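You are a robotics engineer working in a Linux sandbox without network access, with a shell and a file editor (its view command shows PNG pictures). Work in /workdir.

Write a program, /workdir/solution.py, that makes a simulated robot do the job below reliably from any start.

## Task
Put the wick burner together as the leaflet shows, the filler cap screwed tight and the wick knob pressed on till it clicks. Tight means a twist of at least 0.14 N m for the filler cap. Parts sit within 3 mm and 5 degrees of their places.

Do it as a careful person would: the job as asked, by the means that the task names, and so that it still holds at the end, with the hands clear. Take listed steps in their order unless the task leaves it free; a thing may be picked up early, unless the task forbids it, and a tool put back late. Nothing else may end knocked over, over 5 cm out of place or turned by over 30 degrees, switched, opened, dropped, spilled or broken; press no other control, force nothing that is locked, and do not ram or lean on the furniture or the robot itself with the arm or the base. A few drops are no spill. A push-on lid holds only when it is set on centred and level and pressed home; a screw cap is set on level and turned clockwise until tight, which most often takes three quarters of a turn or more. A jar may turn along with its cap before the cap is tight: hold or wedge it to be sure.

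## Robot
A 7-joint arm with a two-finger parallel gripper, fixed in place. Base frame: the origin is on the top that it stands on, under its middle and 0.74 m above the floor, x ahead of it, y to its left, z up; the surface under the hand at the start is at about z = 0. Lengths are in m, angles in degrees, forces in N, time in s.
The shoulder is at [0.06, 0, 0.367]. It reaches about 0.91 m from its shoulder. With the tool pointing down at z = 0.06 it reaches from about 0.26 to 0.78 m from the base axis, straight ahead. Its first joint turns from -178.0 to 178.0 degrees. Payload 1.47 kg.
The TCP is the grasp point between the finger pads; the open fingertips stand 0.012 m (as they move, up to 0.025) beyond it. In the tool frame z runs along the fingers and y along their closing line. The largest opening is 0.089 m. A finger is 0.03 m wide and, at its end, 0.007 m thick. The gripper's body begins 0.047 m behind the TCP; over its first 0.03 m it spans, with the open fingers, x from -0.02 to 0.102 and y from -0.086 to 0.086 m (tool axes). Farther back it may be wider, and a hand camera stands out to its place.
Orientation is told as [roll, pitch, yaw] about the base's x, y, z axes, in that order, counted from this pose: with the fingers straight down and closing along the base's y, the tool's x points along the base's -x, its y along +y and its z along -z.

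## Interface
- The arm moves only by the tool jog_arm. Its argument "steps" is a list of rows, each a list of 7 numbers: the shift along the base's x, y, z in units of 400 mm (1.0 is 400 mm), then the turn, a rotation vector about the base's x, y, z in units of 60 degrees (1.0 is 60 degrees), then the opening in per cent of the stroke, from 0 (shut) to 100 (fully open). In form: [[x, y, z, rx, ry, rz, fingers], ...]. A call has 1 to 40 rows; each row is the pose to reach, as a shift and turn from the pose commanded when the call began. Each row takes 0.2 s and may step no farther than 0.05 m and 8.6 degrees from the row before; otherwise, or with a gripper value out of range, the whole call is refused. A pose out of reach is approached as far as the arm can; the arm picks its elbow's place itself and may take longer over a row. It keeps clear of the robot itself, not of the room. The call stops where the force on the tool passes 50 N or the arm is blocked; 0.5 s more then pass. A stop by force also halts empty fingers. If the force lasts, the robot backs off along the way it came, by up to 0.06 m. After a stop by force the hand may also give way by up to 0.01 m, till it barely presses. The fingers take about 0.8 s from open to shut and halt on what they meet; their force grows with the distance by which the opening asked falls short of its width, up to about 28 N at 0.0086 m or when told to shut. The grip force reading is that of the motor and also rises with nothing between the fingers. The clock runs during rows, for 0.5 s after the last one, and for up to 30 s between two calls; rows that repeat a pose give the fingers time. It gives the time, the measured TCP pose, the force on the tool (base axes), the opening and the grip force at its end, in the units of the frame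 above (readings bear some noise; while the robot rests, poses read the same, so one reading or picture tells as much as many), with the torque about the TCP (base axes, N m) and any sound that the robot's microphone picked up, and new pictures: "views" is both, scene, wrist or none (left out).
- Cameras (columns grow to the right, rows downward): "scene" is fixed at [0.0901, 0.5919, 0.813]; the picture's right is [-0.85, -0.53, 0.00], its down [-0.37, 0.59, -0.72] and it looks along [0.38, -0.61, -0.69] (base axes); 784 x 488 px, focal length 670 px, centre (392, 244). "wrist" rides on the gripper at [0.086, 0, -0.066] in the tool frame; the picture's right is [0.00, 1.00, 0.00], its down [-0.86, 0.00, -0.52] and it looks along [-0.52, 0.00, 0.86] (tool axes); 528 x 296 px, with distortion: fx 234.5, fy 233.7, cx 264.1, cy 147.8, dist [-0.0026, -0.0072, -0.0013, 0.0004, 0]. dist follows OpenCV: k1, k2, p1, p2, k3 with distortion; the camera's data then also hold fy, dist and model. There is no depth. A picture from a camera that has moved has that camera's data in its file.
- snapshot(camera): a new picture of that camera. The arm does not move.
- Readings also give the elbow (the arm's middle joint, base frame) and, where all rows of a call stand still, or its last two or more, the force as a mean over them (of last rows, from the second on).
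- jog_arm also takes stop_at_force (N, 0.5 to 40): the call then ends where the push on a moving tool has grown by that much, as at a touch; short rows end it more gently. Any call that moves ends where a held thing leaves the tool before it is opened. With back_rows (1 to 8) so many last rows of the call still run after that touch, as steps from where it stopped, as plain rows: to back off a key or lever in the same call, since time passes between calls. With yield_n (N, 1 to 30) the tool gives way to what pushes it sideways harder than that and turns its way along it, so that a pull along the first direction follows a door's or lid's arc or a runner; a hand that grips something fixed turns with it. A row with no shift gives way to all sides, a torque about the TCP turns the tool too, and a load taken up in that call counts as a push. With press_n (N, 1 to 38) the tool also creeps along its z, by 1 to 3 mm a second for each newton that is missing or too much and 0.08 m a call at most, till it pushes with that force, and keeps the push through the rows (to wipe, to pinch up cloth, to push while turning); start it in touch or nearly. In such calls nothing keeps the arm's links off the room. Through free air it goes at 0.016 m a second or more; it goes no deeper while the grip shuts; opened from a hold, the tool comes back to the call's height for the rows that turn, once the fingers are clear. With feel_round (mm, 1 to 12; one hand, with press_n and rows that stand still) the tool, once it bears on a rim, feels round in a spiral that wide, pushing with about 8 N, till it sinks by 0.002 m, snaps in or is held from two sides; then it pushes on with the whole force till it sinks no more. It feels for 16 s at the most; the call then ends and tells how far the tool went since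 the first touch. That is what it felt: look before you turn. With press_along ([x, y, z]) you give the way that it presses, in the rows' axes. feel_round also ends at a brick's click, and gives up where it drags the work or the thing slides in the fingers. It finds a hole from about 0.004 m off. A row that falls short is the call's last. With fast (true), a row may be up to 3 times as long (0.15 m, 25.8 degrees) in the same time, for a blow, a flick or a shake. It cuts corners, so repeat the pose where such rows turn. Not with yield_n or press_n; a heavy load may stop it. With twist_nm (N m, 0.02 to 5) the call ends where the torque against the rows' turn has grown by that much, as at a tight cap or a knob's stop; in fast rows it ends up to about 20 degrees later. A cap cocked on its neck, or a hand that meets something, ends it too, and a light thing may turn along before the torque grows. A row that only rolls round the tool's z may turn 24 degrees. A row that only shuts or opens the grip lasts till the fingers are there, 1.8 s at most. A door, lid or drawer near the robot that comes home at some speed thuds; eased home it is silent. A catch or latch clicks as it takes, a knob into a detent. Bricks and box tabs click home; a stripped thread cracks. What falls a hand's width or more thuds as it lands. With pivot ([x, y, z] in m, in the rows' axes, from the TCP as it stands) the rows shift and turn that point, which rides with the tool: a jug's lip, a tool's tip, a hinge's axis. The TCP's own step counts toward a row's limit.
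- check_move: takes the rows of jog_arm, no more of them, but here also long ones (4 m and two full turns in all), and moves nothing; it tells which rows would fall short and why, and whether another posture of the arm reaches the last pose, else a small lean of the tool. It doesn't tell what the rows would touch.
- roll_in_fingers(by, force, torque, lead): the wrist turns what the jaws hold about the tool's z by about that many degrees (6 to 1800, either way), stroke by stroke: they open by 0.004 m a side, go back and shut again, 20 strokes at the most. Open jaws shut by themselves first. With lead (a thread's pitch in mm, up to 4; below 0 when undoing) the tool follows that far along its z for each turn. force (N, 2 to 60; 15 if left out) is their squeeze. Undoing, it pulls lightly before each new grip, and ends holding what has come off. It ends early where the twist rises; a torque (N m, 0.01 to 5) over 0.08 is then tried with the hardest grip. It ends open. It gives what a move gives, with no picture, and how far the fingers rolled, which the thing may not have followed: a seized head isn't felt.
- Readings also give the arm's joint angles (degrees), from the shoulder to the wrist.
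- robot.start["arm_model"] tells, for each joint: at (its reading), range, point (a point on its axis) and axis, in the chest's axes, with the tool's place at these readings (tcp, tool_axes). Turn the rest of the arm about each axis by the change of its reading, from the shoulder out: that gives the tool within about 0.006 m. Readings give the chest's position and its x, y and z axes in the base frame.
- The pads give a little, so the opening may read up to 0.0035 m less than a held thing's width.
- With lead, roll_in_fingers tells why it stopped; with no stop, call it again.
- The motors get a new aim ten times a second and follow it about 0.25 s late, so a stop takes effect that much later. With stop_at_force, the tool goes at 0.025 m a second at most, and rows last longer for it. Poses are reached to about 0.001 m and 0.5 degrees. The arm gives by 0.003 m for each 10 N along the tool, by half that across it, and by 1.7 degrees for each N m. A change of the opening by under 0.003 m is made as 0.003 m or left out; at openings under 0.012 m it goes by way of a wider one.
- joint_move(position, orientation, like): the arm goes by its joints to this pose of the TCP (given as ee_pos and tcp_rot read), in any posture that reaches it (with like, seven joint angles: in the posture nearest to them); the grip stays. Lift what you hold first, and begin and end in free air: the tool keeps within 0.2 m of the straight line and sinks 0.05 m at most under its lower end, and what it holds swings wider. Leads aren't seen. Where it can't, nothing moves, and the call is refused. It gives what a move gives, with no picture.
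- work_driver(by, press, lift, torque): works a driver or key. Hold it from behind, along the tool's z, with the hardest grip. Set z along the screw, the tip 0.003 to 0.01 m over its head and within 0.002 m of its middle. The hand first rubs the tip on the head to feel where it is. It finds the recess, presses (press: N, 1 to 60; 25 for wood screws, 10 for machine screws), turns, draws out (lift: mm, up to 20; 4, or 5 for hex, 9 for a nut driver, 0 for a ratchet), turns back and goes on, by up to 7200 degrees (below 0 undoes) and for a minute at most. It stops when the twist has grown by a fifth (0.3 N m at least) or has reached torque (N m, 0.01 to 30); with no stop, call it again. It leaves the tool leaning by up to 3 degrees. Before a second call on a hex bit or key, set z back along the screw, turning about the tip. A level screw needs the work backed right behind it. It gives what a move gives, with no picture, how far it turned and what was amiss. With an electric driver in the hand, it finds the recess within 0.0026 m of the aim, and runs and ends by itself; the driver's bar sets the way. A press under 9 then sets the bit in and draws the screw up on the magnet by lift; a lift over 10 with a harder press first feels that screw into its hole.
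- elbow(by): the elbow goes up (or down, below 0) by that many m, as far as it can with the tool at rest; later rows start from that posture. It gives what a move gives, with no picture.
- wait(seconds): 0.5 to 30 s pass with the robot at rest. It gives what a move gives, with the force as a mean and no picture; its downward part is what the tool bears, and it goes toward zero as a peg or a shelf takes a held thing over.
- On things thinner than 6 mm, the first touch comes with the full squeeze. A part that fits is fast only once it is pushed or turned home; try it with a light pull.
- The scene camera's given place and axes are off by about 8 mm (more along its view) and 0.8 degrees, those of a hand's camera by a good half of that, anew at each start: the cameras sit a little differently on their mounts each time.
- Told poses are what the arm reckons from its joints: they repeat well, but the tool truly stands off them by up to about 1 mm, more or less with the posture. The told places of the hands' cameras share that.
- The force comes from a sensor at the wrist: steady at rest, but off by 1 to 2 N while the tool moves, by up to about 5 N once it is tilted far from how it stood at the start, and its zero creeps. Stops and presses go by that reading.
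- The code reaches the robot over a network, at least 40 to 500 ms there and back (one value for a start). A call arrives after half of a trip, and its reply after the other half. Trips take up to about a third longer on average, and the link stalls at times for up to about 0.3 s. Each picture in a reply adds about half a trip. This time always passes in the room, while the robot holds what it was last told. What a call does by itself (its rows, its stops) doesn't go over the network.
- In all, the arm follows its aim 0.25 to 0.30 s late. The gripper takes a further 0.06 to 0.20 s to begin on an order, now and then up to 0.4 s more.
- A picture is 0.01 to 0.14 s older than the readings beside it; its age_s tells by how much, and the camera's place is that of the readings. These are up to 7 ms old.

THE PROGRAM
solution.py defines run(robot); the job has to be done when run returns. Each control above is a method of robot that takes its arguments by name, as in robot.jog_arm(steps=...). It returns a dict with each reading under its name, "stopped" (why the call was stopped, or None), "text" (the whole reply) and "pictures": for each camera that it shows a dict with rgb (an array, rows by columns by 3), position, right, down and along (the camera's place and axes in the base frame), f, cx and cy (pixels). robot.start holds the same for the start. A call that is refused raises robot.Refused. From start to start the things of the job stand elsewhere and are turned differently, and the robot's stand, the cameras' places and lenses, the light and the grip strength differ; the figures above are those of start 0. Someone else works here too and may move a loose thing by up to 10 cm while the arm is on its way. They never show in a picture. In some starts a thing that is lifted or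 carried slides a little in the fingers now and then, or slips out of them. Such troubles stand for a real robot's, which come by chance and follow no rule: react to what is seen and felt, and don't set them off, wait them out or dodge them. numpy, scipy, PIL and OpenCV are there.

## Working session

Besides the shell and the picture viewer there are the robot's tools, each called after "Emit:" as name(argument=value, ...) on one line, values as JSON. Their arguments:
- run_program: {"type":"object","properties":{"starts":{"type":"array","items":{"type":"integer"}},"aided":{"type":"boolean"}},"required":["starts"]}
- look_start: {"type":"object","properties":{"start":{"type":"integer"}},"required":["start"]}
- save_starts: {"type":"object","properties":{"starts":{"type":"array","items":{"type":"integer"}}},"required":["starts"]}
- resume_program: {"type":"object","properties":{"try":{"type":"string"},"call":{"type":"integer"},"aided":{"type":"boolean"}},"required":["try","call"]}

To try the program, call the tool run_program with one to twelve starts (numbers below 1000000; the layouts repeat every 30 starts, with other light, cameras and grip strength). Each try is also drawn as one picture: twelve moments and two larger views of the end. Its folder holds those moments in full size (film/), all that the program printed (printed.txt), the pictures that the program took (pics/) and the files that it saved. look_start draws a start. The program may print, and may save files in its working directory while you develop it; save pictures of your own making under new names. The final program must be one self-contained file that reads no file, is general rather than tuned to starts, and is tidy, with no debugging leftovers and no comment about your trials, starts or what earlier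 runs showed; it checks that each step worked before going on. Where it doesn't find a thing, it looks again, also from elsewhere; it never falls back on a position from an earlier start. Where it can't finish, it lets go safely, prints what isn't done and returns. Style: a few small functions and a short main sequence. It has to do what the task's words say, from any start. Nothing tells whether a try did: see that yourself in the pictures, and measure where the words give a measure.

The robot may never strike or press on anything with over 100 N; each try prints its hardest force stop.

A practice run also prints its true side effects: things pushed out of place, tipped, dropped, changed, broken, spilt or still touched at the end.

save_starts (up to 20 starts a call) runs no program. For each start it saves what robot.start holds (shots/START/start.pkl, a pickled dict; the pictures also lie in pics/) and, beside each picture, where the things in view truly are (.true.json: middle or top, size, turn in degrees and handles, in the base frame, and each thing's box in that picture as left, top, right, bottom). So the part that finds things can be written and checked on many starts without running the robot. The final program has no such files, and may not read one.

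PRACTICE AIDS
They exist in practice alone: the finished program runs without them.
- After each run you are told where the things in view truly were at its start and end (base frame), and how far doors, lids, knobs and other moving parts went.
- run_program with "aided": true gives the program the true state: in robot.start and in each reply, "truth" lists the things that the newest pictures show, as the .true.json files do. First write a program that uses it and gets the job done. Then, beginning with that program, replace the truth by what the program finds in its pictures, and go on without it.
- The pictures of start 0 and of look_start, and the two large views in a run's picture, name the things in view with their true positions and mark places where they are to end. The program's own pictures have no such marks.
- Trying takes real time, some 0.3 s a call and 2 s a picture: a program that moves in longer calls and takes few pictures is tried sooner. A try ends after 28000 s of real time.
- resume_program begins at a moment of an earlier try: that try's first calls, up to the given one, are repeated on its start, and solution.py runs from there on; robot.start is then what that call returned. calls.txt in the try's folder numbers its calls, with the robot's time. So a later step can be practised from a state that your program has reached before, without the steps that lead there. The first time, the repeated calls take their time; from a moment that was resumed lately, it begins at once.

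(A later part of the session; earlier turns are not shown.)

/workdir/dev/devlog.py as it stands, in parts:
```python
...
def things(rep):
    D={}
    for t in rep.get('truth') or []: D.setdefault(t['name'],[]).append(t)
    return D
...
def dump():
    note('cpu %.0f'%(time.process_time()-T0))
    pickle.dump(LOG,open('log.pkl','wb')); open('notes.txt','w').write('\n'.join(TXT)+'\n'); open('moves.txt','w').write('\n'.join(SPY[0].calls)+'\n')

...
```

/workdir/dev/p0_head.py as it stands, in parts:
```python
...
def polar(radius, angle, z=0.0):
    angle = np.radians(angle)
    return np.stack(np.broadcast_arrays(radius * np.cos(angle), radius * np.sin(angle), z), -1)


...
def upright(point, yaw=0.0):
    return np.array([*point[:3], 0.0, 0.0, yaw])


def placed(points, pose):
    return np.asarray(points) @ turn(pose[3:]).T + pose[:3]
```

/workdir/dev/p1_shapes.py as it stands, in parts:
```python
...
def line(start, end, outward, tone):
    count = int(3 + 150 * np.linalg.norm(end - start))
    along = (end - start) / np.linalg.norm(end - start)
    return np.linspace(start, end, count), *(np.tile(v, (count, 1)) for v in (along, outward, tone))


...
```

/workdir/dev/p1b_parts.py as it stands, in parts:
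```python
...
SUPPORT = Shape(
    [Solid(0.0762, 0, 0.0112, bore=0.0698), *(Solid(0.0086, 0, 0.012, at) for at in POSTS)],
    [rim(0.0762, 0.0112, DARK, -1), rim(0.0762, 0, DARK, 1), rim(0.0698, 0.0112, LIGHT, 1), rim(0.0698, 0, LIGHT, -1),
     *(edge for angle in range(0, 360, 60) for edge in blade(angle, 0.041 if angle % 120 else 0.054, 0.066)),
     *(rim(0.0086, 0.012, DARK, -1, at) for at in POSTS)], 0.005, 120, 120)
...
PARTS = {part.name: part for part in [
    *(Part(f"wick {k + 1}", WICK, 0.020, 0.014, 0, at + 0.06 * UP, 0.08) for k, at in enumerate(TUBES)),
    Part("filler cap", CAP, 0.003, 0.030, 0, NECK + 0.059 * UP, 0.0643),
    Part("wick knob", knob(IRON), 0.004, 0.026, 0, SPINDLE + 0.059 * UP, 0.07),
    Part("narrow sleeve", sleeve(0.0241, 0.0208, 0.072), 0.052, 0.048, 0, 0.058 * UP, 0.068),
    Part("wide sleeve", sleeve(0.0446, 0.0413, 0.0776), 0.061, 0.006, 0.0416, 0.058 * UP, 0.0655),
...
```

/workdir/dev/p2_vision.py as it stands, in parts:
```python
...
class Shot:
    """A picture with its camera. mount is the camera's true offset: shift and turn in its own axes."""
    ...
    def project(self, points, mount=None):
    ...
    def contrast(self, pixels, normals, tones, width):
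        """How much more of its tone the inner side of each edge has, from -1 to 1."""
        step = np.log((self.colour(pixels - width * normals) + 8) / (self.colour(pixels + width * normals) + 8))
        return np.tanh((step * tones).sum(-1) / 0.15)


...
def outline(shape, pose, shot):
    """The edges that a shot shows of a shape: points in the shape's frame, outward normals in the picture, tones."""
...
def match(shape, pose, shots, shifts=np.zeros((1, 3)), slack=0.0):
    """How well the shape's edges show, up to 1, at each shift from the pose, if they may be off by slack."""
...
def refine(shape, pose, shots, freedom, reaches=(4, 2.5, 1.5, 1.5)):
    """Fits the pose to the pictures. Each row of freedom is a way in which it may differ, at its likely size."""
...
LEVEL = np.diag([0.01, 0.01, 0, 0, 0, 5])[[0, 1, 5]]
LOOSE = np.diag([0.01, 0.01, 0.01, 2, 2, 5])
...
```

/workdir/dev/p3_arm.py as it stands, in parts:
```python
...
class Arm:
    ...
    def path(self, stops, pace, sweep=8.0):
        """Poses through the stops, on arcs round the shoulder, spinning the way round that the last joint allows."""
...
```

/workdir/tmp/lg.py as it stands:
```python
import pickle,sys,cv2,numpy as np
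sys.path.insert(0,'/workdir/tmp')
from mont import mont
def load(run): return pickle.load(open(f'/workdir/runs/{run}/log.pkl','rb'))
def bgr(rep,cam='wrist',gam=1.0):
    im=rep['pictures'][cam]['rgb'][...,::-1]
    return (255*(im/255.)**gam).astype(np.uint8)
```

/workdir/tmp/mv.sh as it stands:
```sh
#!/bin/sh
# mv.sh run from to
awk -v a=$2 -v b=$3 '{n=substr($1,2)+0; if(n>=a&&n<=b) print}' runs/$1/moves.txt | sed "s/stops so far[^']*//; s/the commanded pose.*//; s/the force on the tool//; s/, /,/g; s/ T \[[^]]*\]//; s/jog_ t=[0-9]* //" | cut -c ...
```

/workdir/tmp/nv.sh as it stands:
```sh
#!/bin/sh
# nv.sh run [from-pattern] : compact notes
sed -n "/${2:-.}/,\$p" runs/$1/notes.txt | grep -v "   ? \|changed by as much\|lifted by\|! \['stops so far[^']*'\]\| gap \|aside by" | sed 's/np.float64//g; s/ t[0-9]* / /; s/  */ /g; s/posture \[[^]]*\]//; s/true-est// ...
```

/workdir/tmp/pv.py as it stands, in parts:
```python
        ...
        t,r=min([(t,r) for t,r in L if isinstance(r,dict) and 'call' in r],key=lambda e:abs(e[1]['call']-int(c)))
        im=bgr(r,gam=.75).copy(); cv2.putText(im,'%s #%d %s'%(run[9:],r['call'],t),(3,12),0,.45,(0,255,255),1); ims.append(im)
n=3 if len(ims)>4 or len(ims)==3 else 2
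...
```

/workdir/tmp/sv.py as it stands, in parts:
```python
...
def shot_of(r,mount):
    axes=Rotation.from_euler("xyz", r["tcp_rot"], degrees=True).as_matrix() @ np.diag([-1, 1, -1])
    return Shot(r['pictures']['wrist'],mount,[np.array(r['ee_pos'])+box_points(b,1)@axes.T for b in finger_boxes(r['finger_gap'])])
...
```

View /workdir/tmp/a.png

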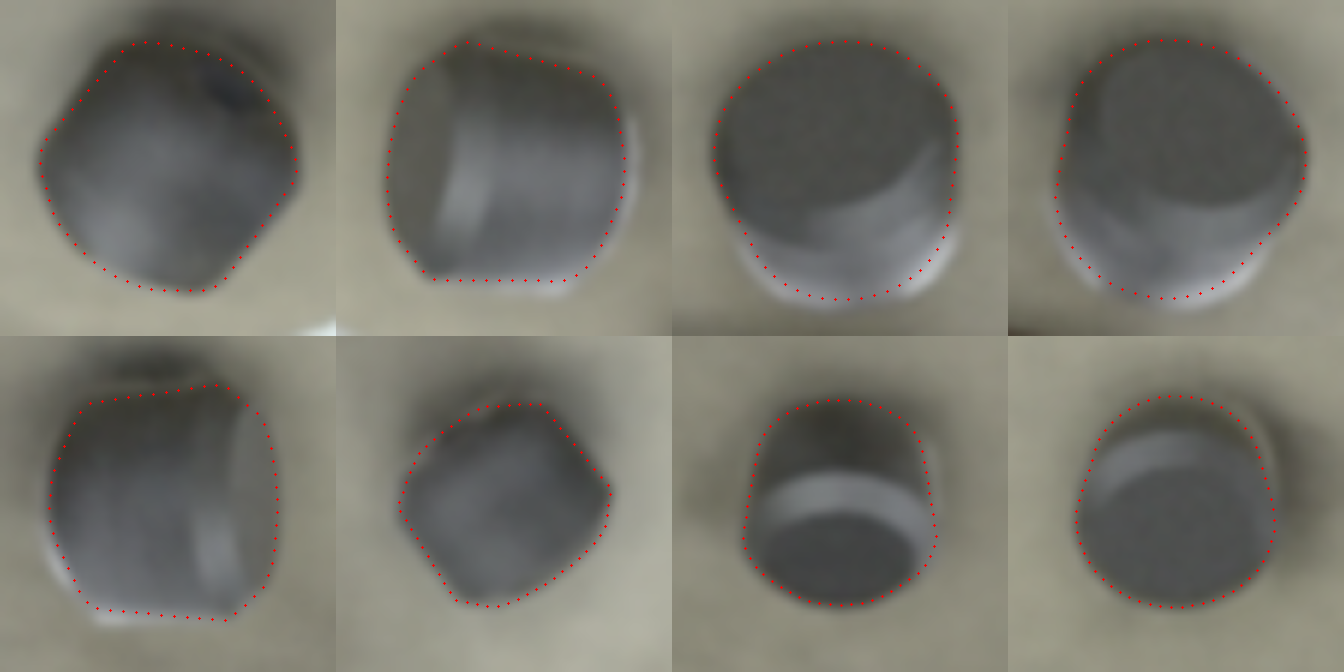

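```bash
cd /workdir && awk '{n=substr($1,2)+0} n>=493 && n<=503' runs/030_start122/notes.txt | cut -c1-170 | head -8; tmp/mv.sh 030_start122 488 492; echo; tmp/nv.sh 030_start127 "===== pan" 150 | head -8;  sed -n '/===== pan/,$p' runs/030_start127/notes.txt | grep "   ? " | head -5 | cut -c1-150; echo; tmp/nv.sh 030_start126 "===== filler" 150 | head -6; sed -n '/===== filler/,$p' runs/030_start126/notes.txt | grep "   ? " | head -5 | cut -c1-150
```

```text
#493 t979 examined 1 [np.float64(0.65), np.float64(0.59)] [np.float64(0.0), np.float64(0.11), np.float64(-0.04), np.float64(-0.04)]
#493 t979 wick knob examined standing [ 0.831 -0.299  0.   ] true-est [-0.3 -0.1 -2. ] tilt 78 yaw -82.0 [ 0.   0.  91.3] 
#494 t979    ? row 2, 3, 4, 5 (row 2: the arm is stretched; short by 0.003 m and 4.0 degrees; another postu
#495 t979    ? row 3, 4 (row 3: the arm is stretched; short by 0.029 m and 33.0 degrees; another posture of
#496 t979    ? row 2, 3, 4, 5 (row 2: the arm is stretched; short by 0.005 m and 8.0 degrees; another postu
#497 t979    ? row 3, 4 (row 3: the arm is stretched; short by 0.026 m and 34.0 degrees; another posture of
#498 t979    ? row 3, 4 (row 3: the arm is stretched; short by 0.027 m and 27.0 degrees; another posture of
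#499 t979    ? row 3, 4 (row 3: the arm is stretched; short by 0.022 m and 24.0 degrees; another posture of
#488 [0.6856,-0.3574,0.2657] [-0.1,-14.8,21.1] F [0.5,1.1,-1.2] gap 0.0081 0.1 J [-23.2,51.0,-19.4,56.2,29.3,68.2,114.7]  
#492 [0.684,-0.3556,0.2647] [0.2,-15.3,21.0] F [0.4,1.2,-0.9] gap 0.0081 0.0 J [-23.1,50.1,-19.1,58.1,29.7,67.3,114.1]  

#600 ===== pan support
#604 chose #0 of 5 twist 153 lean -15 room 20.0  [ -22. 38. 17. 80. -21. 51. -143.]
#605 pan support above 0.60 [ 0.864 -0.226 0. ]  [ 0.5 -5.4 0. ] tilt 0 yaw -165.0 [ 0. 0. 104.4] 
#607 TROUBLE pan support it is out of reach
#608 pan support trouble [ 0.864 -0.226 0. ]  [ 0.5 -5.4 0. ] tilt 0 yaw -165.0 [ 0. 0. 104.4] 
#614 chose #0 of 5 twist -127 lean -15 room 20.0  [-21. 50. -12. 56. 24. 66. 119.]
#615 pan support above 0.57 [ 0.864 -0.225 0. ]  [-0. -6.3 0. ] tilt 0 yaw -165.0 [ 0. 0. 104.5] 
#617 TROUBLE pan support it is out of reach
#606 t1194    ? row 4, 5, 6, 7, 8, 9 (row 4: the arm is stretched; short by 0.003 m and 16.0 degrees; anothe
#607 t1194    ? row 4, 6, 7, 8, 9 (row 4: the arm is stretched; short by 0.001 m and 8.0 degrees; another po
#616 t1212    ? row 3 (row 3: the arm is stretched; short by 0.041 m and 33.0 degrees; another posture of th
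#617 t1212    ? row 3 (row 3: the arm is stretched; short by 0.018 m and 14.0 degrees; another posture of th
#626 t1229    ? row 4, 5, 6, 7, 8, 9 (row 4: the arm is stretched; short by 0.002 m and 16.0 degrees; anothe

#267 ===== filler cap
#271 chose #0 of 6 twist 125 lean -15 room 20.0  [ -43. 48. 12. 60. -24. 65. -116.]
#272 filler cap above 0.75 [ 0.607 -0.615 0. ]  [-1.1 -2.6 0. ] tilt 0 yaw 102.0 [ 0. 0. 45.] 
#284 TROUBLE filler cap it is out of reach
#285 filler cap trouble [ 0.607 -0.615 0. ]  [-1.1 -2.6 0. ] tilt 0 yaw 102.0 [ 0. 0. 45.] 
#291 chose #0 of 6 twist -118 lean -15 room 20.0  [-56. 54. -12. 49. 25. 71. 111.]
#273 t592    ? row 3, 4 (row 3: the arm is stretched; short by 0.019 m and 25.0 degrees; no clear posture r
#274 t592    ? row 3, 4 (row 3: the arm is stretched; short by 0.025 m and 31.0 degrees; another posture of
#275 t592    ? row 3, 4 (row 3: the arm is stretched; short by 0.024 m and 35.0 degrees; another posture of
#276 t592    ? row 3, 4 (row 3: the arm is stretched; short by 0.021 m and 24.0 degrees; another posture of
#277 t592    ? row 2, 3, 4, 5 (row 2: the arm is stretched; short by 0.003 m and 6.0 degrees; another postu
```

```bash
cd /workdir && tmp/nv.sh 030_start124 "===== pan" 150 | head -32; echo; tmp/nv.sh 030_start126 "===== pan" 150 | head -32
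```

```text
#587 ===== pan support
#591 chose #0 of 5 twist 149 lean -15 room 20.0  [ -20. 37. 20. 82. -25. 52. -136.]
#592 pan support above 0.59 [ 0.864 -0.168 0. ]  [ 3.4 -5. 0. ] tilt 0 yaw -143.0 [ 0. 0. 127.3] 
#595 chose #0 of 3 twist -13 lean 16 room 15.5  [-8. 74. -4. 46. 0. 44. 14.]
#597 drawn [-0.1474 0.031 0.0005] [0.7, -0.5, 0.5]
#601 chose #0 of 21 twist -76 lean 0 room 20.0  [-13. 52. -14. 45. 11. 84. 72.]
#602 pan support above 0.52 [ 0.729 -0.131 0. ]  [ 3.5 -6.2 0. ] tilt 0 yaw -142.0 [ 0. 0. 128.] 
#604 chose #0 of 17 twist -6 lean 0 room 18.4  [-15. 56. -2. 70. 2. 55. 4.]
#605 pan support look 0.40 [ 0.731 -0.135 0. ]  [ 0.8 -2. 0. ] tilt 0 yaw -142.0 [ 0. 0. 127.7] 
#614 chose #0 of 10 twist 11 lean 0 room 20.0  [ 3. 5. 12. 112. -1. 63. -10.]
#615 tank above 0.65 [ 0.506 -0.036 0. ]  [-1. -1.4 0. ] tilt 0 yaw 179.0 [ 0. 0. 90.] 
#617 chose #0 of 2 twist -50 lean -0 room 17.4  [-11. -11. 2. 135. 0. 56. 50.]
#618 pan support hover by grip [ 0.506 -0.036 0.262]  [-1.5 -2.4 0. ] tilt 0 yaw -180.0 [ 0.1 0.3 90.3] 
#618 pan support hover by sight [ 0.506 -0.036 0.265]  [-2.5 -1.8 -3.2] tilt 0 yaw -180.0 [ 1.6 1.1 87.8] 
#618 tank sighted 0.47 [ 0.505 -0.036 0. ]  [-0.3 -1.4 0. ] tilt 0 yaw 179.0 [ 0. 0. 89.8] 
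#620 pan support close by grip [ 0.505 -0.035 0.192]  [-2.1 -2.2 -5.9] tilt 2 yaw -178.0 [ 0.1 0. 89.8] 
#622 foot above seat 15.7 [-0.4, -0.5, -1.6]
#623 pan support seated by grip [ 0.505 -0.036 0.176]  [-2.2 -1.9 -5.7] tilt 2 yaw -178.0 [ 0.2 -0.3 89.8] 
#623 TROUBLE pan support it does not meet its seat
#624 pan support trouble [ 0.731 -0.135 0. ]  [-228.2 97. 170. ] tilt 2 yaw -178.0 [ 0. 0. 127.7] 
#625 TROUBLE pan support the hand cannot get there
#626 pan support trouble [ 0.731 -0.135 0. ]  [-228.2 96. 230. ] tilt 2 yaw -178.0 [ 0. 0. 127.7] 
#626 TROUBLE pan support the hand cannot get there
#627 pan support trouble [ 0.731 -0.135 0. ]  [-228.2 96. 230. ] tilt 2 yaw -178.0 [ 0. 0. 127.7] 
#627 TROUBLE pan support the hand cannot get there
#628 pan support trouble [ 0.731 -0.135 0. ]  [-228.2 96. 230. ] tilt 2 yaw -178.0 [ 0. 0. 127.7] 
#628 TROUBLE pan support the hand cannot get there
#629 pan support trouble [ 0.731 -0.135 0. ]  [-228.2 96. 230. ] tilt 2 yaw -178.0 [ 0. 0. 127.7] 
#629 TROUBLE pan support the hand cannot get there
#630 pan support trouble [ 0.731 -0.135 0. ]  [-228.2 96. 230. ] tilt 2 yaw -178.0 [ 0. 0. 127.7] 
#630 TROUBLE pan support the hand cannot get there
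#631 pan support trouble [ 0.731 -0.135 0. ]  [-228.2 96. 230. ] tilt 2 yaw -178.0 [ 0. 0. 127.7] 

#792 ===== pan support
#796 chose #0 of 5 twist 142 lean -15 room 20.0  [ -67. 42. 22. 73. -28. 58. -128.]
#797 pan support above 0.58 [ 0.454 -0.733 0. ]  [-6.3 -4.7 0. ] tilt 0 yaw 124.0 [ 0. 0. 34.2] 
#799 ! ['out of reach, approached as far as the arm can: row 15 (row 15: the arm is stretched; short by 0.002 m and 4.0 degrees)']
#802 chose #1 of 2 twist 8 lean 30 room 2.0  [-64. 63. 3. 76. 8. 11. -16.]
#805 drawn [-0.0352 0.1508 0.0014] [1.7, -3.1, 3.0]
#806 ! ['stopped in row 1: the force on the tool passed its limit at 50 N (the readings are from after the stop); the commanded pose is now the measur
#806 TROUBLE pan support stopped in row 1: the force on the tool passed its limit at 50 N (the readings are from after the stop); the commanded pose i
#807 pan support trouble [ 0.419 -0.582 0. ]  [-14.1 -10.6 0. ] tilt 0 yaw 120.0 [ 0. 0. 34.2] 
#812 chose #0 of 22 twist 81 lean 0 room 20.0  [-51. 55. -2. 40. 2. 86. -81.]
#813 pan support above 0.61 [ 0.414 -0.588 0. ]  [-7.4 -4.4 0. ] tilt 0 yaw 119.0 [ 0. 0. 28.7] 
#816 chose #0 of 20 twist -8 lean 0 room 18.4  [-46. 62. -14. 60. 14. 60. 1.]
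#817 pan support look 0.39 [ 0.414 -0.589 0. ]  [-6.7 -3.3 0. ] tilt 0 yaw 119.0 [ 0. 0. 28.5] 
#826 chose #0 of 10 twist -12 lean 0 room 20.0  [-50. 8. -30. 109. 4. 64. 8.]
#827 tank above 0.53 [ 0.288 -0.402 0. ]  [-0.7 0.6 0. ] tilt 0 yaw 134.0 [ 0. 0. 44.8] 
#829 chose #0 of 3 twist 7 lean 0 room 16.7  [-35. -1. -17. 125. -0. 57. -7.]
#830 pan support hover by grip [ 0.287 -0.402 0.262]  [-5.4 -3.8 -0.6] tilt 0 yaw 134.0 [ 0.3 0.1 44.7] 
#830 pan support hover by sight [ 0.287 -0.402 0.262]  [-4.8 -4.2 -0.6] tilt 0 yaw 134.0 [ 0.4 0.2 44.9] 
#830 tank sighted 0.65 [ 0.289 -0.401 0. ]  [-1.5 0.2 0. ] tilt 0 yaw 134.0 [ 0. 0. 44.6] 
#832 pan support close by grip [ 0.289 -0.401 0.192]  [-4.8 -5. -0.2] tilt 0 yaw 134.0 [-0.1 0.2 44.5] 
#838 foot above seat 4.3 [0.0, -1.4, -1.8]
#842 tank sighted 0.48 [ 0.289 -0.401 0. ]  [-1.5 -0.2 0. ] tilt 0 yaw 134.0 [ 0. 0. 44.6] 
#842 pan support done 0.39 off 0.2 [ 0.288 -0.401 0.16 ]  [-5.5 -5.4 0. ] tilt 0 yaw 134.0 [ 0. 0. 44.5] 
#845 cpu 100
```

```bash
cd /workdir && tmp/mv.sh 030_start126 802 808 190; tmp/nv.sh 030_start129 "===== narrow" 130 | grep -v "tank " | head -42; tmp/nv.sh 030_start130 "===== wick knob" 130 | grep -v "tank \|chose" | head -40
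```

```text
#802 [0.4112,-0.6705,0.0689] [0.0,30.4,124.3] F [0.2,-2.0,0.1] gap 0.0 23.0 J [-64.2,63.1,2.7,76.0,8.5,10.9,-15.8]  
#803 [0.4223,-0.6857,0.0293] [0.0,30.2,124.3] F [0.6,-1.5,0.1] gap 0.0 23.1 J [-63.4,73.1,2.0,63.6,8.1,13.5,-15.0] {'stop_at_force': 4} 
#804 [0.3967,-0.5681,0.0295] [-0.3,29.9,124.1] F [1.1,-2.6,2.1] gap 0.0 22.6 J [-62.6,54.9,4.9,102.6,10.0,-7.3,-15.3] {'stop_at_force': 10} 
#805 [0.387,-0.5352,0.0304] [0.2,28.5,124.5] F [1.7,-3.1,3.0] gap 0.0 22.7 J [-61.2,50.9,4.4,110.3,10.5,-9.8,-14.6] {'stop_at_force': 10} ["stopped in row 14:  changed by as much as was aske
#806 [0.387,-0.5372,0.029] [0.3,28.7,124.1] F [0.1,-1.4,0.7] gap 0.0016 1.6 J [-60.9,51.4,4.0,109.9,10.8,-10.1,-14.3]  ['stopped in row 1:  passed its limit at 50 N (the readings are from af
#808 [0.3878,-0.5374,0.0292] [0.3,28.8,124.0] F [-0.7,-2.2,1.1] gap 0.0076 0.0 J [-60.8,51.4,4.0,109.9,10.9,-10.2,-14.3]  
#429 ===== narrow sleeve
#432 chose #0 of 33 twist 6 lean 0 room 20.0  [-0. 22. 12. 94. -4. 65. -3.]
#433 narrow sleeve above 0.48 [0.451 0.081 0. ]  [1.3 0.3 0. ] tilt 0 yaw -143.0 [ 0. 0. 83.8] 
#435 chose #0 of 241 twist 2 lean 0 room 20.0  [ -1. 5. 12. 144. -2. 31. -1.]
#436 narrow sleeve look 0.54 [0.45 0.081 0. ]  [1.6 0.4 0. ] tilt 0 yaw -143.0 [ 0. 0. 83.8] 
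#445 chose #0 of 10 twist -11 lean 0 room 20.0  [-25. 7. -9. 102. 1. 71. 10.]
#448 chose #0 of 31 twist 7 lean 0 room 9.1  [-14. 3. 0. 130. 0. 47. -7.]
#449 narrow sleeve hover by grip [ 0.495 -0.108 0.157]  [-0.3 0.1 -0.4] tilt 0 yaw -164.0 [ 0.1 0.1 62.7] 
#451 narrow sleeve close by grip [ 0.495 -0.109 0.116]  [-0.3 -0.4 -0.1] tilt 0 yaw -164.0 [-0.3 -0.3 63.3] 
#453 foot above seat 21.3 [0.2, -0.6, 0.5]
#454 narrow sleeve seated by grip [ 0.494 -0.109 0.079]  [-0.3 0.8 -1.3] tilt 2 yaw -164.0 [-0.1 0.4 63.3] 
#454 TROUBLE narrow sleeve it does not meet its seat
#455 narrow sleeve trouble [0.45 0.081 0. ]  [ 43.6 -188.6 78. ] tilt 2 yaw -164.0 [ 0. 0. 83.8] 
#459 chose #0 of 575 twist -0 lean 0 room 20.0  [-28. 69. -6. 37. 6. 74. -2.]
#459 aside at [ 0.6837 -0.3596 0. 0. 0. 40. ]
#463 foot above seat 0.2 [-0.3, 0.0, 0.7]
#470 chose #0 of 12 twist -129 lean 0 room 20.0  [-24. 45. -20. 59. 14. 78. 122.]
#471 narrow sleeve above 0.63 [ 0.682 -0.359 0. ]  [ 1.7 -0.4 0. ] tilt 0 yaw 167.0 [ 0. 0. 40.] 
#474 chose #1 of 126 twist -50 lean 0 room 20.0  [-28. 69. -6. 38. 5. 74. 48.]
#475 narrow sleeve look 0.37 [ 0.683 -0.359 0. ]  [ 1.4 -0.2 0. ] tilt 0 yaw 167.0 [ 0. 0. 40.] 
#480 ! ['stopped in row 3: the held thing left the tool; the commanded pose is now the measured one']
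#480 TROUBLE narrow sleeve the narrow sleeve has slipped away
#481 narrow sleeve trouble [ 0.683 -0.359 0. ]  [-120.6 -47.2 -4. ] tilt 89 yaw 115.0 [ 0. 0. 40.] 
#487 chose #0 of 12 twist 131 lean 0 room 20.0  [ -29. 41. 7. 63. -5. 76. -129.]
#488 narrow sleeve above 0.49 [ 0.56 -0.387 0. ]  [ 2.2 -18.9 -4. ] tilt 89 yaw 115.0 [ 0. 0. 101.2] 
#491 chose #0 of 3 twist 53 lean -19 room 20.0  [-23. 63. -11. 52. -6. 76. -53.]
#495 chose #0 of 2 twist 112 lean -19 room 11.0  [-24. 36. -6. 104. -25. 34. -95.]
#496 examined 2 [(0.2), (0.44)] []
#496 narrow sleeve examined lying [ 0.559 -0.404 0. ]  [ 3.3 -1.8 -4. ] tilt 89 yaw 115.0 [ 0. 0. 114.2] 
#496 TROUBLE narrow sleeve it is out of reach
#497 narrow sleeve trouble [ 0.559 -0.404 0. ]  [ 3.3 -1.8 -4. ] tilt 89 yaw 115.0 [ 0. 0. 114.2] 
#503 chose #0 of 22 twist 49 lean 0 room 20.0  [-32. 55. -5. 40. 4. 85. -51.]
#504 narrow sleeve above 0.45 [ 0.561 -0.395 0. ]  [ 0.9 -10.7 -4. ] tilt 89 yaw 115.0 [ 0. 0. 99.5] 
#504 TROUBLE narrow sleeve it is out of reach
#505 narrow sleeve trouble [ 0.561 -0.395 0. ]  [ 0.9 -10.7 -4. ] tilt 89 yaw 115.0 [ 0. 0. 99.5] 
#510 chose #0 of 22 twist -59 lean 0 room 15.2  [-36. 48. -18. 53. 14. 81. 54.]
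#511 narrow sleeve above 0.16 [ 0.584 -0.433 0. ]  [-22.1 26.8 -4. ] tilt 89 yaw 115.0 [ 0. 0. 64.6] 
#515 chose #2 of 22 twist -119 lean 0 room 15.2  [-20. 29. -32. 88. 16. 68. 109.]
#516 narrow sleeve above 0.17 [ 0.452 -0.301 0. ]  [ 110.4 -105.3 -4. ] tilt 89 yaw 115.0 [ 0. 0. 119.4] 
#528 narrow sleeve scan 0.36 [0.646 0.1 0. ]  [ -83.6 -506.1 -4. ] tilt 89 yaw 115.0 [ 0. 0. 90.3] 
#532 chose #0 of 27 twist 6 lean 0 room 20.0  [ 7. 47. 7. 54. -5. 80. -3.]
#533 narrow sleeve above 0.32 [ 0.514 -0.008 0. ]  [ 47.9 -397.5 -4. ] tilt 89 yaw 115.0 [ 0. 0. 92.3] 
#377 ===== wick knob
#382 wick knob above 0.63 [ 0.155 -0.081 0. ]  [2.2 0.5 0. ] tilt 0 yaw 177.0 [ 0. 0. 85.3] 
#396 wick knob look 0.54 [ 0.155 -0.082 0. ]  [2. 1.3 0. ] tilt 0 yaw 177.0 [ 0. 0. 85.3] 
#405 ! ['heard: thud', 'stopped in row 9: the held thing left the tool; the commanded pose is now the measured one']
#405 TROUBLE wick knob the wick knob has slipped away
#406 wick knob trouble [ 0.155 -0.082 0. ]  [448. -19.7 -7. ] tilt 79 yaw 102.0 [ 0. 0. 85.3] 
#408 ! ['out of reach, approached as far as the arm can: row 7 (row 7: the arm is stretched; short by 0.008 m and 0.0 degrees)']
#412 wick knob above 0.25 [ 0.594 -0.101 0. ]  [ 8.7 -0.6 -7. ] tilt 79 yaw 102.0 [ 0. 0. -7.] 
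#415 wick knob above 0.49 [ 0.599 -0.102 0. ]  [ 4.2 0. -7. ] tilt 79 yaw 102.0 [ 0. 0. 30.3] 
#435 examined 5 [(0.16), (0.16)] [(-0.02), (-0.17), (0.17), (0.17)]
#435 wick knob examined standing [ 0.601 -0.104 0. ]  [ 1.7 2.1 -7. ] tilt 79 yaw 102.0 [ 0. 0. 30.3] 
#447 wick knob scan 0.28 [ 0.599 -0.101 0. ]  [ 4.2 -0.8 -7. ] tilt 79 yaw 102.0 [ 0. 0. 84.9] 
#452 wick knob above 0.13 [ 0.598 -0.106 0. ]  [ 5.2 4.2 -7. ] tilt 79 yaw 102.0 [ 0. 0. 84.9] 
#463 wick knob scan 0.39 [ 0.6 -0.1 0. ]  [ 2.5 -1.6 -7. ] tilt 79 yaw 102.0 [ 0. 0. 84.9] 
#466 wick knob above 0.43 [ 0.598 -0.101 0. ]  [ 5.2 -0.9 -7. ] tilt 79 yaw 102.0 [ 0. 0. 84.9] 
#482 examined 4 [(0.23), (0.21)] [(0.01), (0.08), (0.05), (0.05)]
#482 wick knob examined standing [ 0.601 -0.104 0. ]  [ 1.8 2.4 -7. ] tilt 79 yaw 102.0 [ 0. 0. 84.9] 
#482 TROUBLE wick knob the wick knob is not to be seen
#483 wick knob trouble [ 0.598 -0.101 0. ]  [ 5.2 -0.9 -7. ] tilt 79 yaw 102.0 [ 0. 0. 84.9] 
#489 wick knob above 0.48 [ 0.602 -0.105 0. ]  [ 1.3 2.5 -7. ] tilt 79 yaw 102.0 [ 0. 0. 84.9] 
#511 examined 5 [(0.21), (0.24)] [(-0.13), (0.01), (0.29), (0.29)]
#511 wick knob examined lying [ 0.6 -0.106 0. ]  [ 3.2 3.9 -7. ] tilt 79 yaw 102.0 [ 0. 0. 319.7] 
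#515 wick knob above 0.38 [ 0.598 -0.102 0. ]  [ 4.9 0.1 -7. ] tilt 79 yaw 102.0 [ 0. 0. 84.9] 
#534 examined 4 [(0.18), (0.18)] [(0.06), (0.0), (0.23), (0.23)]
#534 wick knob examined standing [ 0.601 -0.104 0. ]  [ 1.9 2.4 -7. ] tilt 79 yaw 102.0 [ 0. 0. 84.9] 
#546 wick knob scan 0.28 [ 0.598 -0.103 0. ]  [ 5. 0.5 -7. ] tilt 79 yaw 102.0 [ 0. 0. 24.8] 
#552 wick knob above 0.45 [ 0.601 -0.102 0. ]  [ 1.7 -0.1 -7. ] tilt 79 yaw 102.0 [ 0. 0. 24.8] 
#571 examined 5 [(0.15), (0.16)] [(-0.01), (-0.01), (0.27), (0.27)]
#571 wick knob examined lying [ 0.6 -0.106 0. ]  [ 3.1 3.9 -7. ] tilt 79 yaw 102.0 [ 0. 0. -43.] 
#584 wick knob scan 0.36 [ 0.6 -0.101 0. ]  [ 2.5 -1.5 -7. ] tilt 79 yaw 102.0 [ 0. 0. 84.9] 
#587 wick knob above 0.08 [ 0.593 -0.108 0. ]  [ 9.5 5.5 -7. ] tilt 79 yaw 102.0 [ 0. 0. 84.9] 
#587 TROUBLE wick knob the wick knob is not to be seen
#588 wick knob trouble [ 0.6 -0.101 0. ]  [ 2.5 -1.5 -7. ] tilt 79 yaw 102.0 [ 0. 0. 84.9] 
#593 wick knob above 0.45 [ 0.598 -0.101 0. ]  [ 5. -1.3 -7. ] tilt 79 yaw 102.0 [ 0. 0. 84.9] 
#609 examined 4 [(0.21), (0.22)] [(0.04), (0.43), (0.12), (0.12)]
#609 wick knob examined lying [ 0.6 -0.105 0. ]  [ 3.4 2.9 -7. ] tilt 79 yaw 102.0 [ 0. 0. 314.1] 
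#612 wick knob above 0.48 [ 0.602 -0.099 0. ]  [ 1. -2.5 -7. ] tilt 79 yaw 102.0 [0. 0. 8.1] 
#630 examined 4 [(0.27), (0.25)] [(0.23), (-0.06), (0.03), (0.03)]
#630 wick knob examined standing [ 0.601 -0.104 0. ]  [ 1.8 1.9 -7. ] tilt 79 yaw 102.0 [0. 0. 8.1] 
#633 wide sleeve above 0.46 [ 0.678 -0.111 0. ]  [1.1 1.7 0. ] tilt 0 yaw 168.0 [ 0. 0. 85.3] 
```

```bash
cd /workdir && cat > tmp/ov.py <<'E'
# ov.py run:call,call... : wrist pictures with the estimates drawn in
import sys; sys.path.insert(0,'/workdir/tmp')
from sv import *
ims=[]
for a in sys.argv[1:]:
    run,cs=a.split(':'); L=load(run); m=[r for t,r in L if t=='mount'][0]
    for c in cs.split(','):
        t,r=min([(t,r) for t,r in L if isinstance(r,dict) and 'call' in r],key=lambda e:abs(e[1]['call']-int(c)))
        im=cv2.resize(bgr(r,gam=.7),None,fx=1.5,fy=1.5,interpolation=cv2.INTER_CUBIC); s=shot_of(r,m)
        for (n,w,p,_),col in zip([e for e in r.get('est',[]) if e[0] in PARTS],[(0,0,255),(0,255,0),(255,255,0)]):
            for q in s.project(placed(outline(PARTS[n].shape,p,s)[0],p)): cv2.circle(im,tuple(np.int32((q+.5)*1.5)),1,col,-1)
        cv2.putText(im,'%s #%d %s'%(run[9:],r['call'],t),(3,12),0,.45,(0,255,255),1); ims.append(im)
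while len(ims)%2: ims.append(ims[0]*0)
cv2.imwrite('/workdir/tmp/a.png',np.vstack([np.hstack(ims[k:k+2]) for k in range(0,len(ims),2)]))
E
python tmp/ov.py 030_start124:605,618 030_start126:817,830
```

```text
(no output)
```

View /workdir/tmp/a.png

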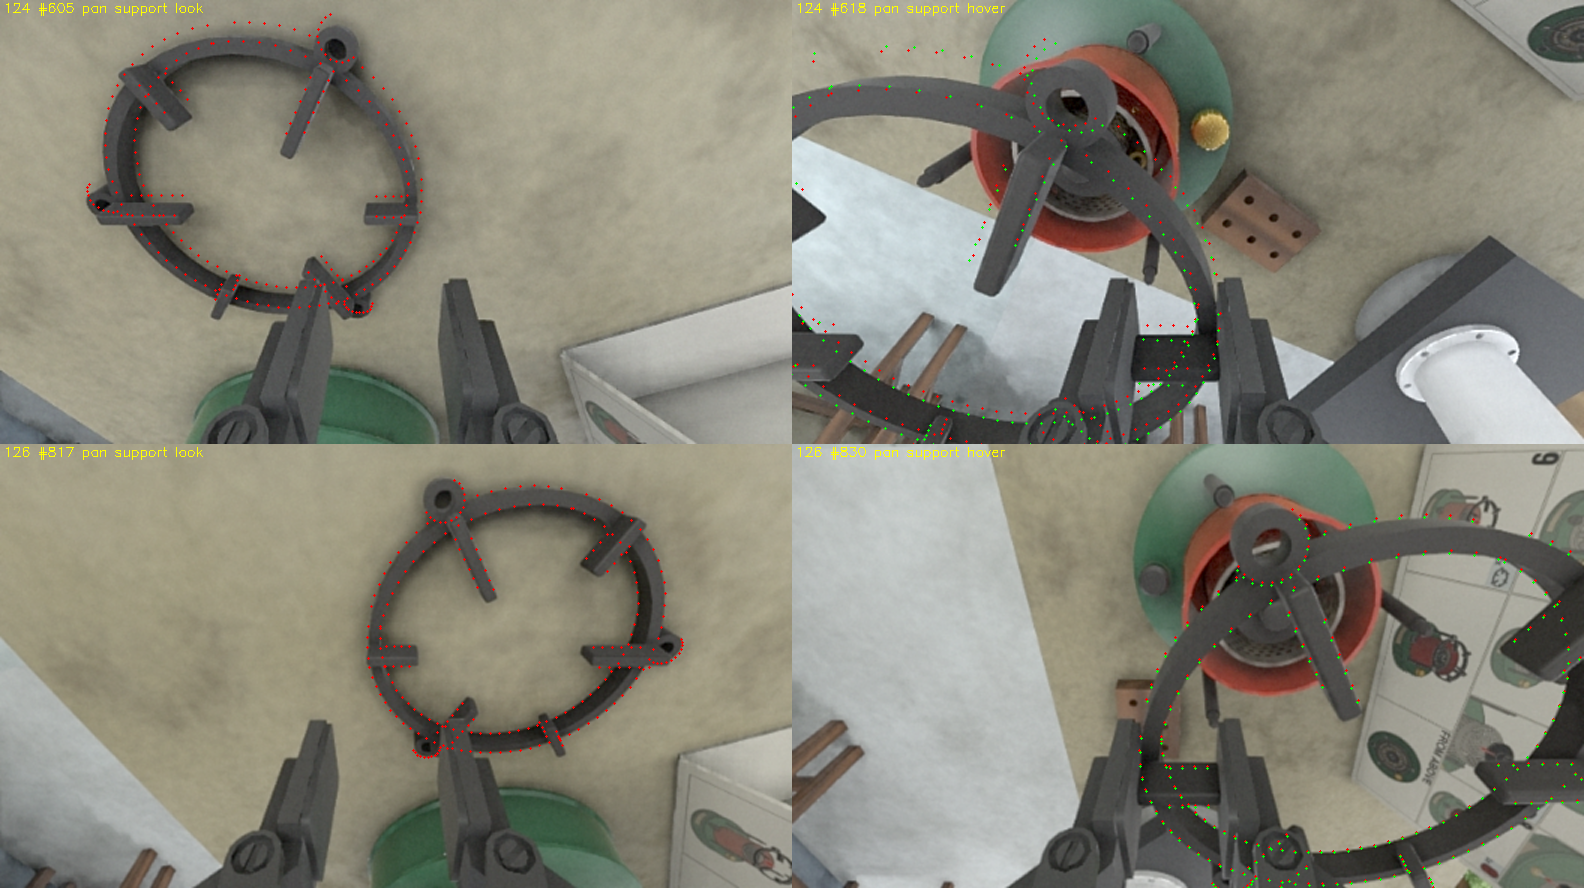

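```bash
cd /workdir && cat > tmp/s1.py <<'E'
import sys,glob; sys.path.insert(0,'/workdir/tmp')
from sv import *
import pickle
# collect support pictures
C=[]
for d in sorted(glob.glob('/workdir/runs/02[56]_*')+glob.glob('/workdir/runs/03*_*')):
    run=d.split('/')[-1]
    try: L=load(run)
    except Exception: continue
    m=[r for t,r in L if t=='mount'][0]; prev=None
    for t,r in L:
        if not isinstance(r,dict): continue
        for n,w,p,more in r.get('est',[]):
            if n=='pan support':
                if w.startswith('above'): prev=p
                if (w.startswith('look') or w=='hover by grip') and things(r).get(n):
                    C.append((run,r['call'],w[:4],shot_of(r,m),prev if w[0]=='l' else p,p,things(r)[n][0]))
pickle.dump([(a,b,c,(s.data,s.mount,s.free),e,f,g) for a,b,c,s,e,f,g in C],open('/workdir/tmp/sup.pkl','wb')); print(len(C))
E
python tmp/s1.py; cat > tmp/s2.py <<'E'
import sys,pickle; sys.path.insert(0,'/workdir/tmp')
from sv import *
C=[]
for a,b,c,(data,mount,free),e,f,g in pickle.load(open('/workdir/tmp/sup.pkl','rb')):
    s=Shot(data,mount); s.free=free; C.append((a,b,c,s,e,f,g))
def true_of(t,yaw):
    return upright(np.r_[t['centre'][:2],t['foot_top_z'][0]]-polar(0.0068,t['yaw']+90),yaw)
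if __name__=='__main__':
  for run,call,w,s,prev,p,t in C:
    if w=='look':
        T=true_of(t,prev[5]); q=refine(SUPPORT,T,[s],LEVEL); l=refine(SUPPORT,T,[s],LOOSE)
        print(run[:3],run[9:],'prev',(1e3*(prev-T)[:2]).round(1),'est',(1e3*(p-T)[:2]).round(1),'%.2f'%match(SUPPORT,p,[s])[0],'| from true',(1e3*(q-T)[:2]).round(1),*['%.2f'%match(SUPPORT,q,[s],slack=k)[0] for k in(0,.0008,.0016)],'| loose',(1e3*(l-T)[:3]).round(1),l[3:5].round(1),'%.2f'%match(SUPPORT,l,[s])[0])
E
python tmp/s2.py
```

```text
58
025 62 prev [ 1.1 -1.6] est [ 0.7 -1.3] 0.47 | from true [ 0.7 -1.3] 0.47 0.48 0.50 | loose [ 0.7 -1.3 -0.1] [-0.3  0.3] 0.46
025 67 prev [ 0.  -0.5] est [ 2.4 -6.4] 0.40 | from true [-0.1 -1.2] 0.42 0.44 0.46 | loose [-0.1 -0.8 -0.8] [ 0.5 -0.3] 0.42
025 69 prev [-0.6 -0.6] est [ 0.3 -0.6] 0.43 | from true [ 0.3 -0.6] 0.43 0.46 0.46 | loose [ 0.3 -0.5 -0.2] [-0.1  0.3] 0.44
025 70 prev [-0.6 -0. ] est [ 0.3 -5.8] 0.41 | from true [-0.5  0.2] 0.39 0.42 0.44 | loose [-0.3  0.5 -0.7] [ 0.6 -0.1] 0.38
025 76 prev [-0.9 -0.4] est [-2.6 -6.3] 0.46 | from true [-0.9 -0.4] 0.39 0.42 0.44 | loose [-0.7 -0.3 -0.5] [ 0.5 -0.4] 0.40
025 77 prev [ 0.8 -0.9] est [-6.5  0.4] 0.51 | from true [-0.5  0.4] 0.49 0.49 0.50 | loose [-0.2  0.4 -0.4] [-0.4 -0. ] 0.49
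025 78 prev [-1.   0.3] est [5.  3.9] 0.40 | from true [-0.3 -0.1] 0.42 0.43 0.45 | loose [-0.2 -0.2 -0.2] [0.1 0.3] 0.41
025 87 prev [0.2 0.7] est [-2.5 -4.7] 0.45 | from true [0.2 0.4] 0.35 0.37 0.41 | loose [ 0.3  0.6 -0.5] [ 0.1 -0.4] 0.36
026 101 prev [-2.7 -1.7] est [3.2 2.1] 0.42 | from true [-1.6 -2. ] 0.41 0.44 0.46 | loose [-1.5 -2.  -0.4] [0.  0.6] 0.41
026 102 prev [-1.2  1.6] est [-1.2  1.6] 0.41 | from true [-1.2  1.6] 0.41 0.43 0.45 | loose [-1.3  1.6 -0.4] [0.2 0.3] 0.42
026 103 prev [-1.5 -0.4] est [-0.5 -1.1] 0.45 | from true [-0.5 -1.1] 0.45 0.47 0.48 | loose [-0.6 -1.2 -0.4] [-0.2  0.2] 0.45
026 103 prev [-1.1 -2.5] est [-0.1 -4.4] 0.40 | from true [-1.1 -0.9] 0.42 0.45 0.47 | loose [-1.1 -0.9 -0.2] [ 0.1 -0.2] 0.42
026 104 prev [3.4 1.4] est [-1.6 -3.1] 0.44 | from true [1.3 1.7] 0.41 0.41 0.42 | loose [1.  1.5 0.8] [ 0.1 -0.6] 0.41
026 75 prev [-2.1 -2.5] est [-1.4 -1.5] 0.45 | from true [-1.4 -1.4] 0.45 0.46 0.46 | loose [-1.4 -1.7 -1. ] [0.  0.5] 0.44
026 82 prev [1.  0.6] est [-6.6 -0.2] 0.50 | from true [-0.3  0.5] 0.46 0.50 0.51 | loose [-0.1  0.7 -0.5] [-0.6 -0.1] 0.47
026 82 prev [0.2 0.1] est [ 2. -5.] 0.44 | from true [-0.8  0.7] 0.40 0.41 0.44 | loose [-0.8  1.1 -0.8] [ 0.6 -0.1] 0.38
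026 94 prev [-0.1 -0.9] est [-5.8  0.1] 0.48 | from true [0.2 0.5] 0.36 0.38 0.41 | loose [-0.   0.6  0.1] [-0.6  0.1] 0.36
026 95 prev [-0.3 -0.4] est [-0.5 -6. ] 0.41 | from true [-0.9 -0. ] 0.41 0.44 0.46 | loose [-0.8  0.1 -0.3] [ 0.2 -0.3] 0.41
026 96 prev [0.5 2.2] est [-0.1  1. ] 0.39 | from true [0.2 0.8] 0.38 0.41 0.43 | loose [-1.1  0.8 -1.7] [0.2 0.2] 0.40
030 120 prev [-6.9 -0. ] est [-2.1 -5.7] 0.45 | from true [-0.9  0.3] 0.42 0.44 0.47 | loose [-0.1  0.9 -1.6] [ 0.4 -0.3] 0.40
030 121 prev [-0.1  0.8] est [-5.4 -4.2] 0.49 | from true [-1.   0.3] 0.43 0.43 0.42 | loose [-0.9  0.3 -0.3] [ 0.1 -0.2] 0.43
030 123 prev [ 0.5 -1.7] est [-0.3 -1.5] 0.41 | from true [-0.3 -1.5] 0.41 0.42 0.45 | loose [-0.3 -1.5 -0.3] [0.  0.4] 0.41
030 124 prev [0.7 0.8] est [ 3.4 -3.3] 0.40 | from true [-0.2  0.5] 0.38 0.40 0.43 | loose [-0.2  0.3  0.5] [ 0.5 -0.6] 0.37
030 125 prev [-0.5  0.1] est [ 0. -0.] 0.44 | from true [ 0. -0.] 0.44 0.46 0.46 | loose [-0.  -0.1 -0.3] [-0.1  0.2] 0.45
030 126 prev [1.4 1.1] est [0.7 0. ] 0.39 | from true [0.7 0. ] 0.39 0.41 0.44 | loose [ 0.1  0.1 -1. ] [0.2 0. ] 0.40
030 127 prev [-6.1 -3.4] est [ 0.2 -1.1] 0.33 | from true [ 0.2 -1. ] 0.33 0.36 0.41 | loose [-0.  -1.1 -0. ] [-0.4 -0.5] 0.34
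030 128 prev [ 0.2 -0.4] est [5.4 1.3] 0.39 | from true [ 0.4 -0.7] 0.40 0.42 0.45 | loose [ 0.2 -0.7 -0.6] [0.  0.5] 0.41
030 131 prev [ 0.3 -0.3] est [ 0.7 -0.2] 0.47 | from true [ 0.7 -0.2] 0.47 0.48 0.49 | loose [ 0.6 -0.2  0. ] [-0.3 -0.1] 0.47
030 131 prev [ 0.3 -0.5] est [ 0.9 -0.3] 0.45 | from true [ 0.9 -0.3] 0.45 0.47 0.48 | loose [ 0.6 -0.8 -1.2] [0.1 0.3] 0.45
```

```bash
cd /workdir && cat > tmp/s3.py <<'E'
import sys; sys.path.insert(0,'/workdir/tmp')
from s2 import *
ims=[]
for run,call,w,s,prev,p,t in C:
    if w=='look' and run in('030_start121','026_start94'):
        q=refine(SUPPORT,true_of(t,prev[5]),[s],LEVEL)
        pts,n,tn=outline(SUPPORT,q,s); px=s.project(placed(pts,q)); c=s.contrast(px[None],n,tn,1.2)[0]; m=px.mean(0)
        im=cv2.getRectSubPix((255*(s.rgb[...,::-1]/255)**.7).astype(np.uint8),(250,230),tuple(map(float,m))); im=cv2.resize(im,None,fx=3,fy=3,interpolation=cv2.INTER_CUBIC)
        for a,b,nn in zip(px,c,n):
            o=(a-m+[125,115])*3; cv2.circle(im,tuple(np.int32(o)),2,(0,255,0) if b>.5 else (0,0,255) if b<0 else (0,255,255),-1); cv2.line(im,tuple(np.int32(o)),tuple(np.int32(o+7*nn)),(255,0,0))
        ims.append(im)
cv2.imwrite('tmp/a.png',np.hstack(ims))
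E
python tmp/s3.py
```

```text
(no output)
```

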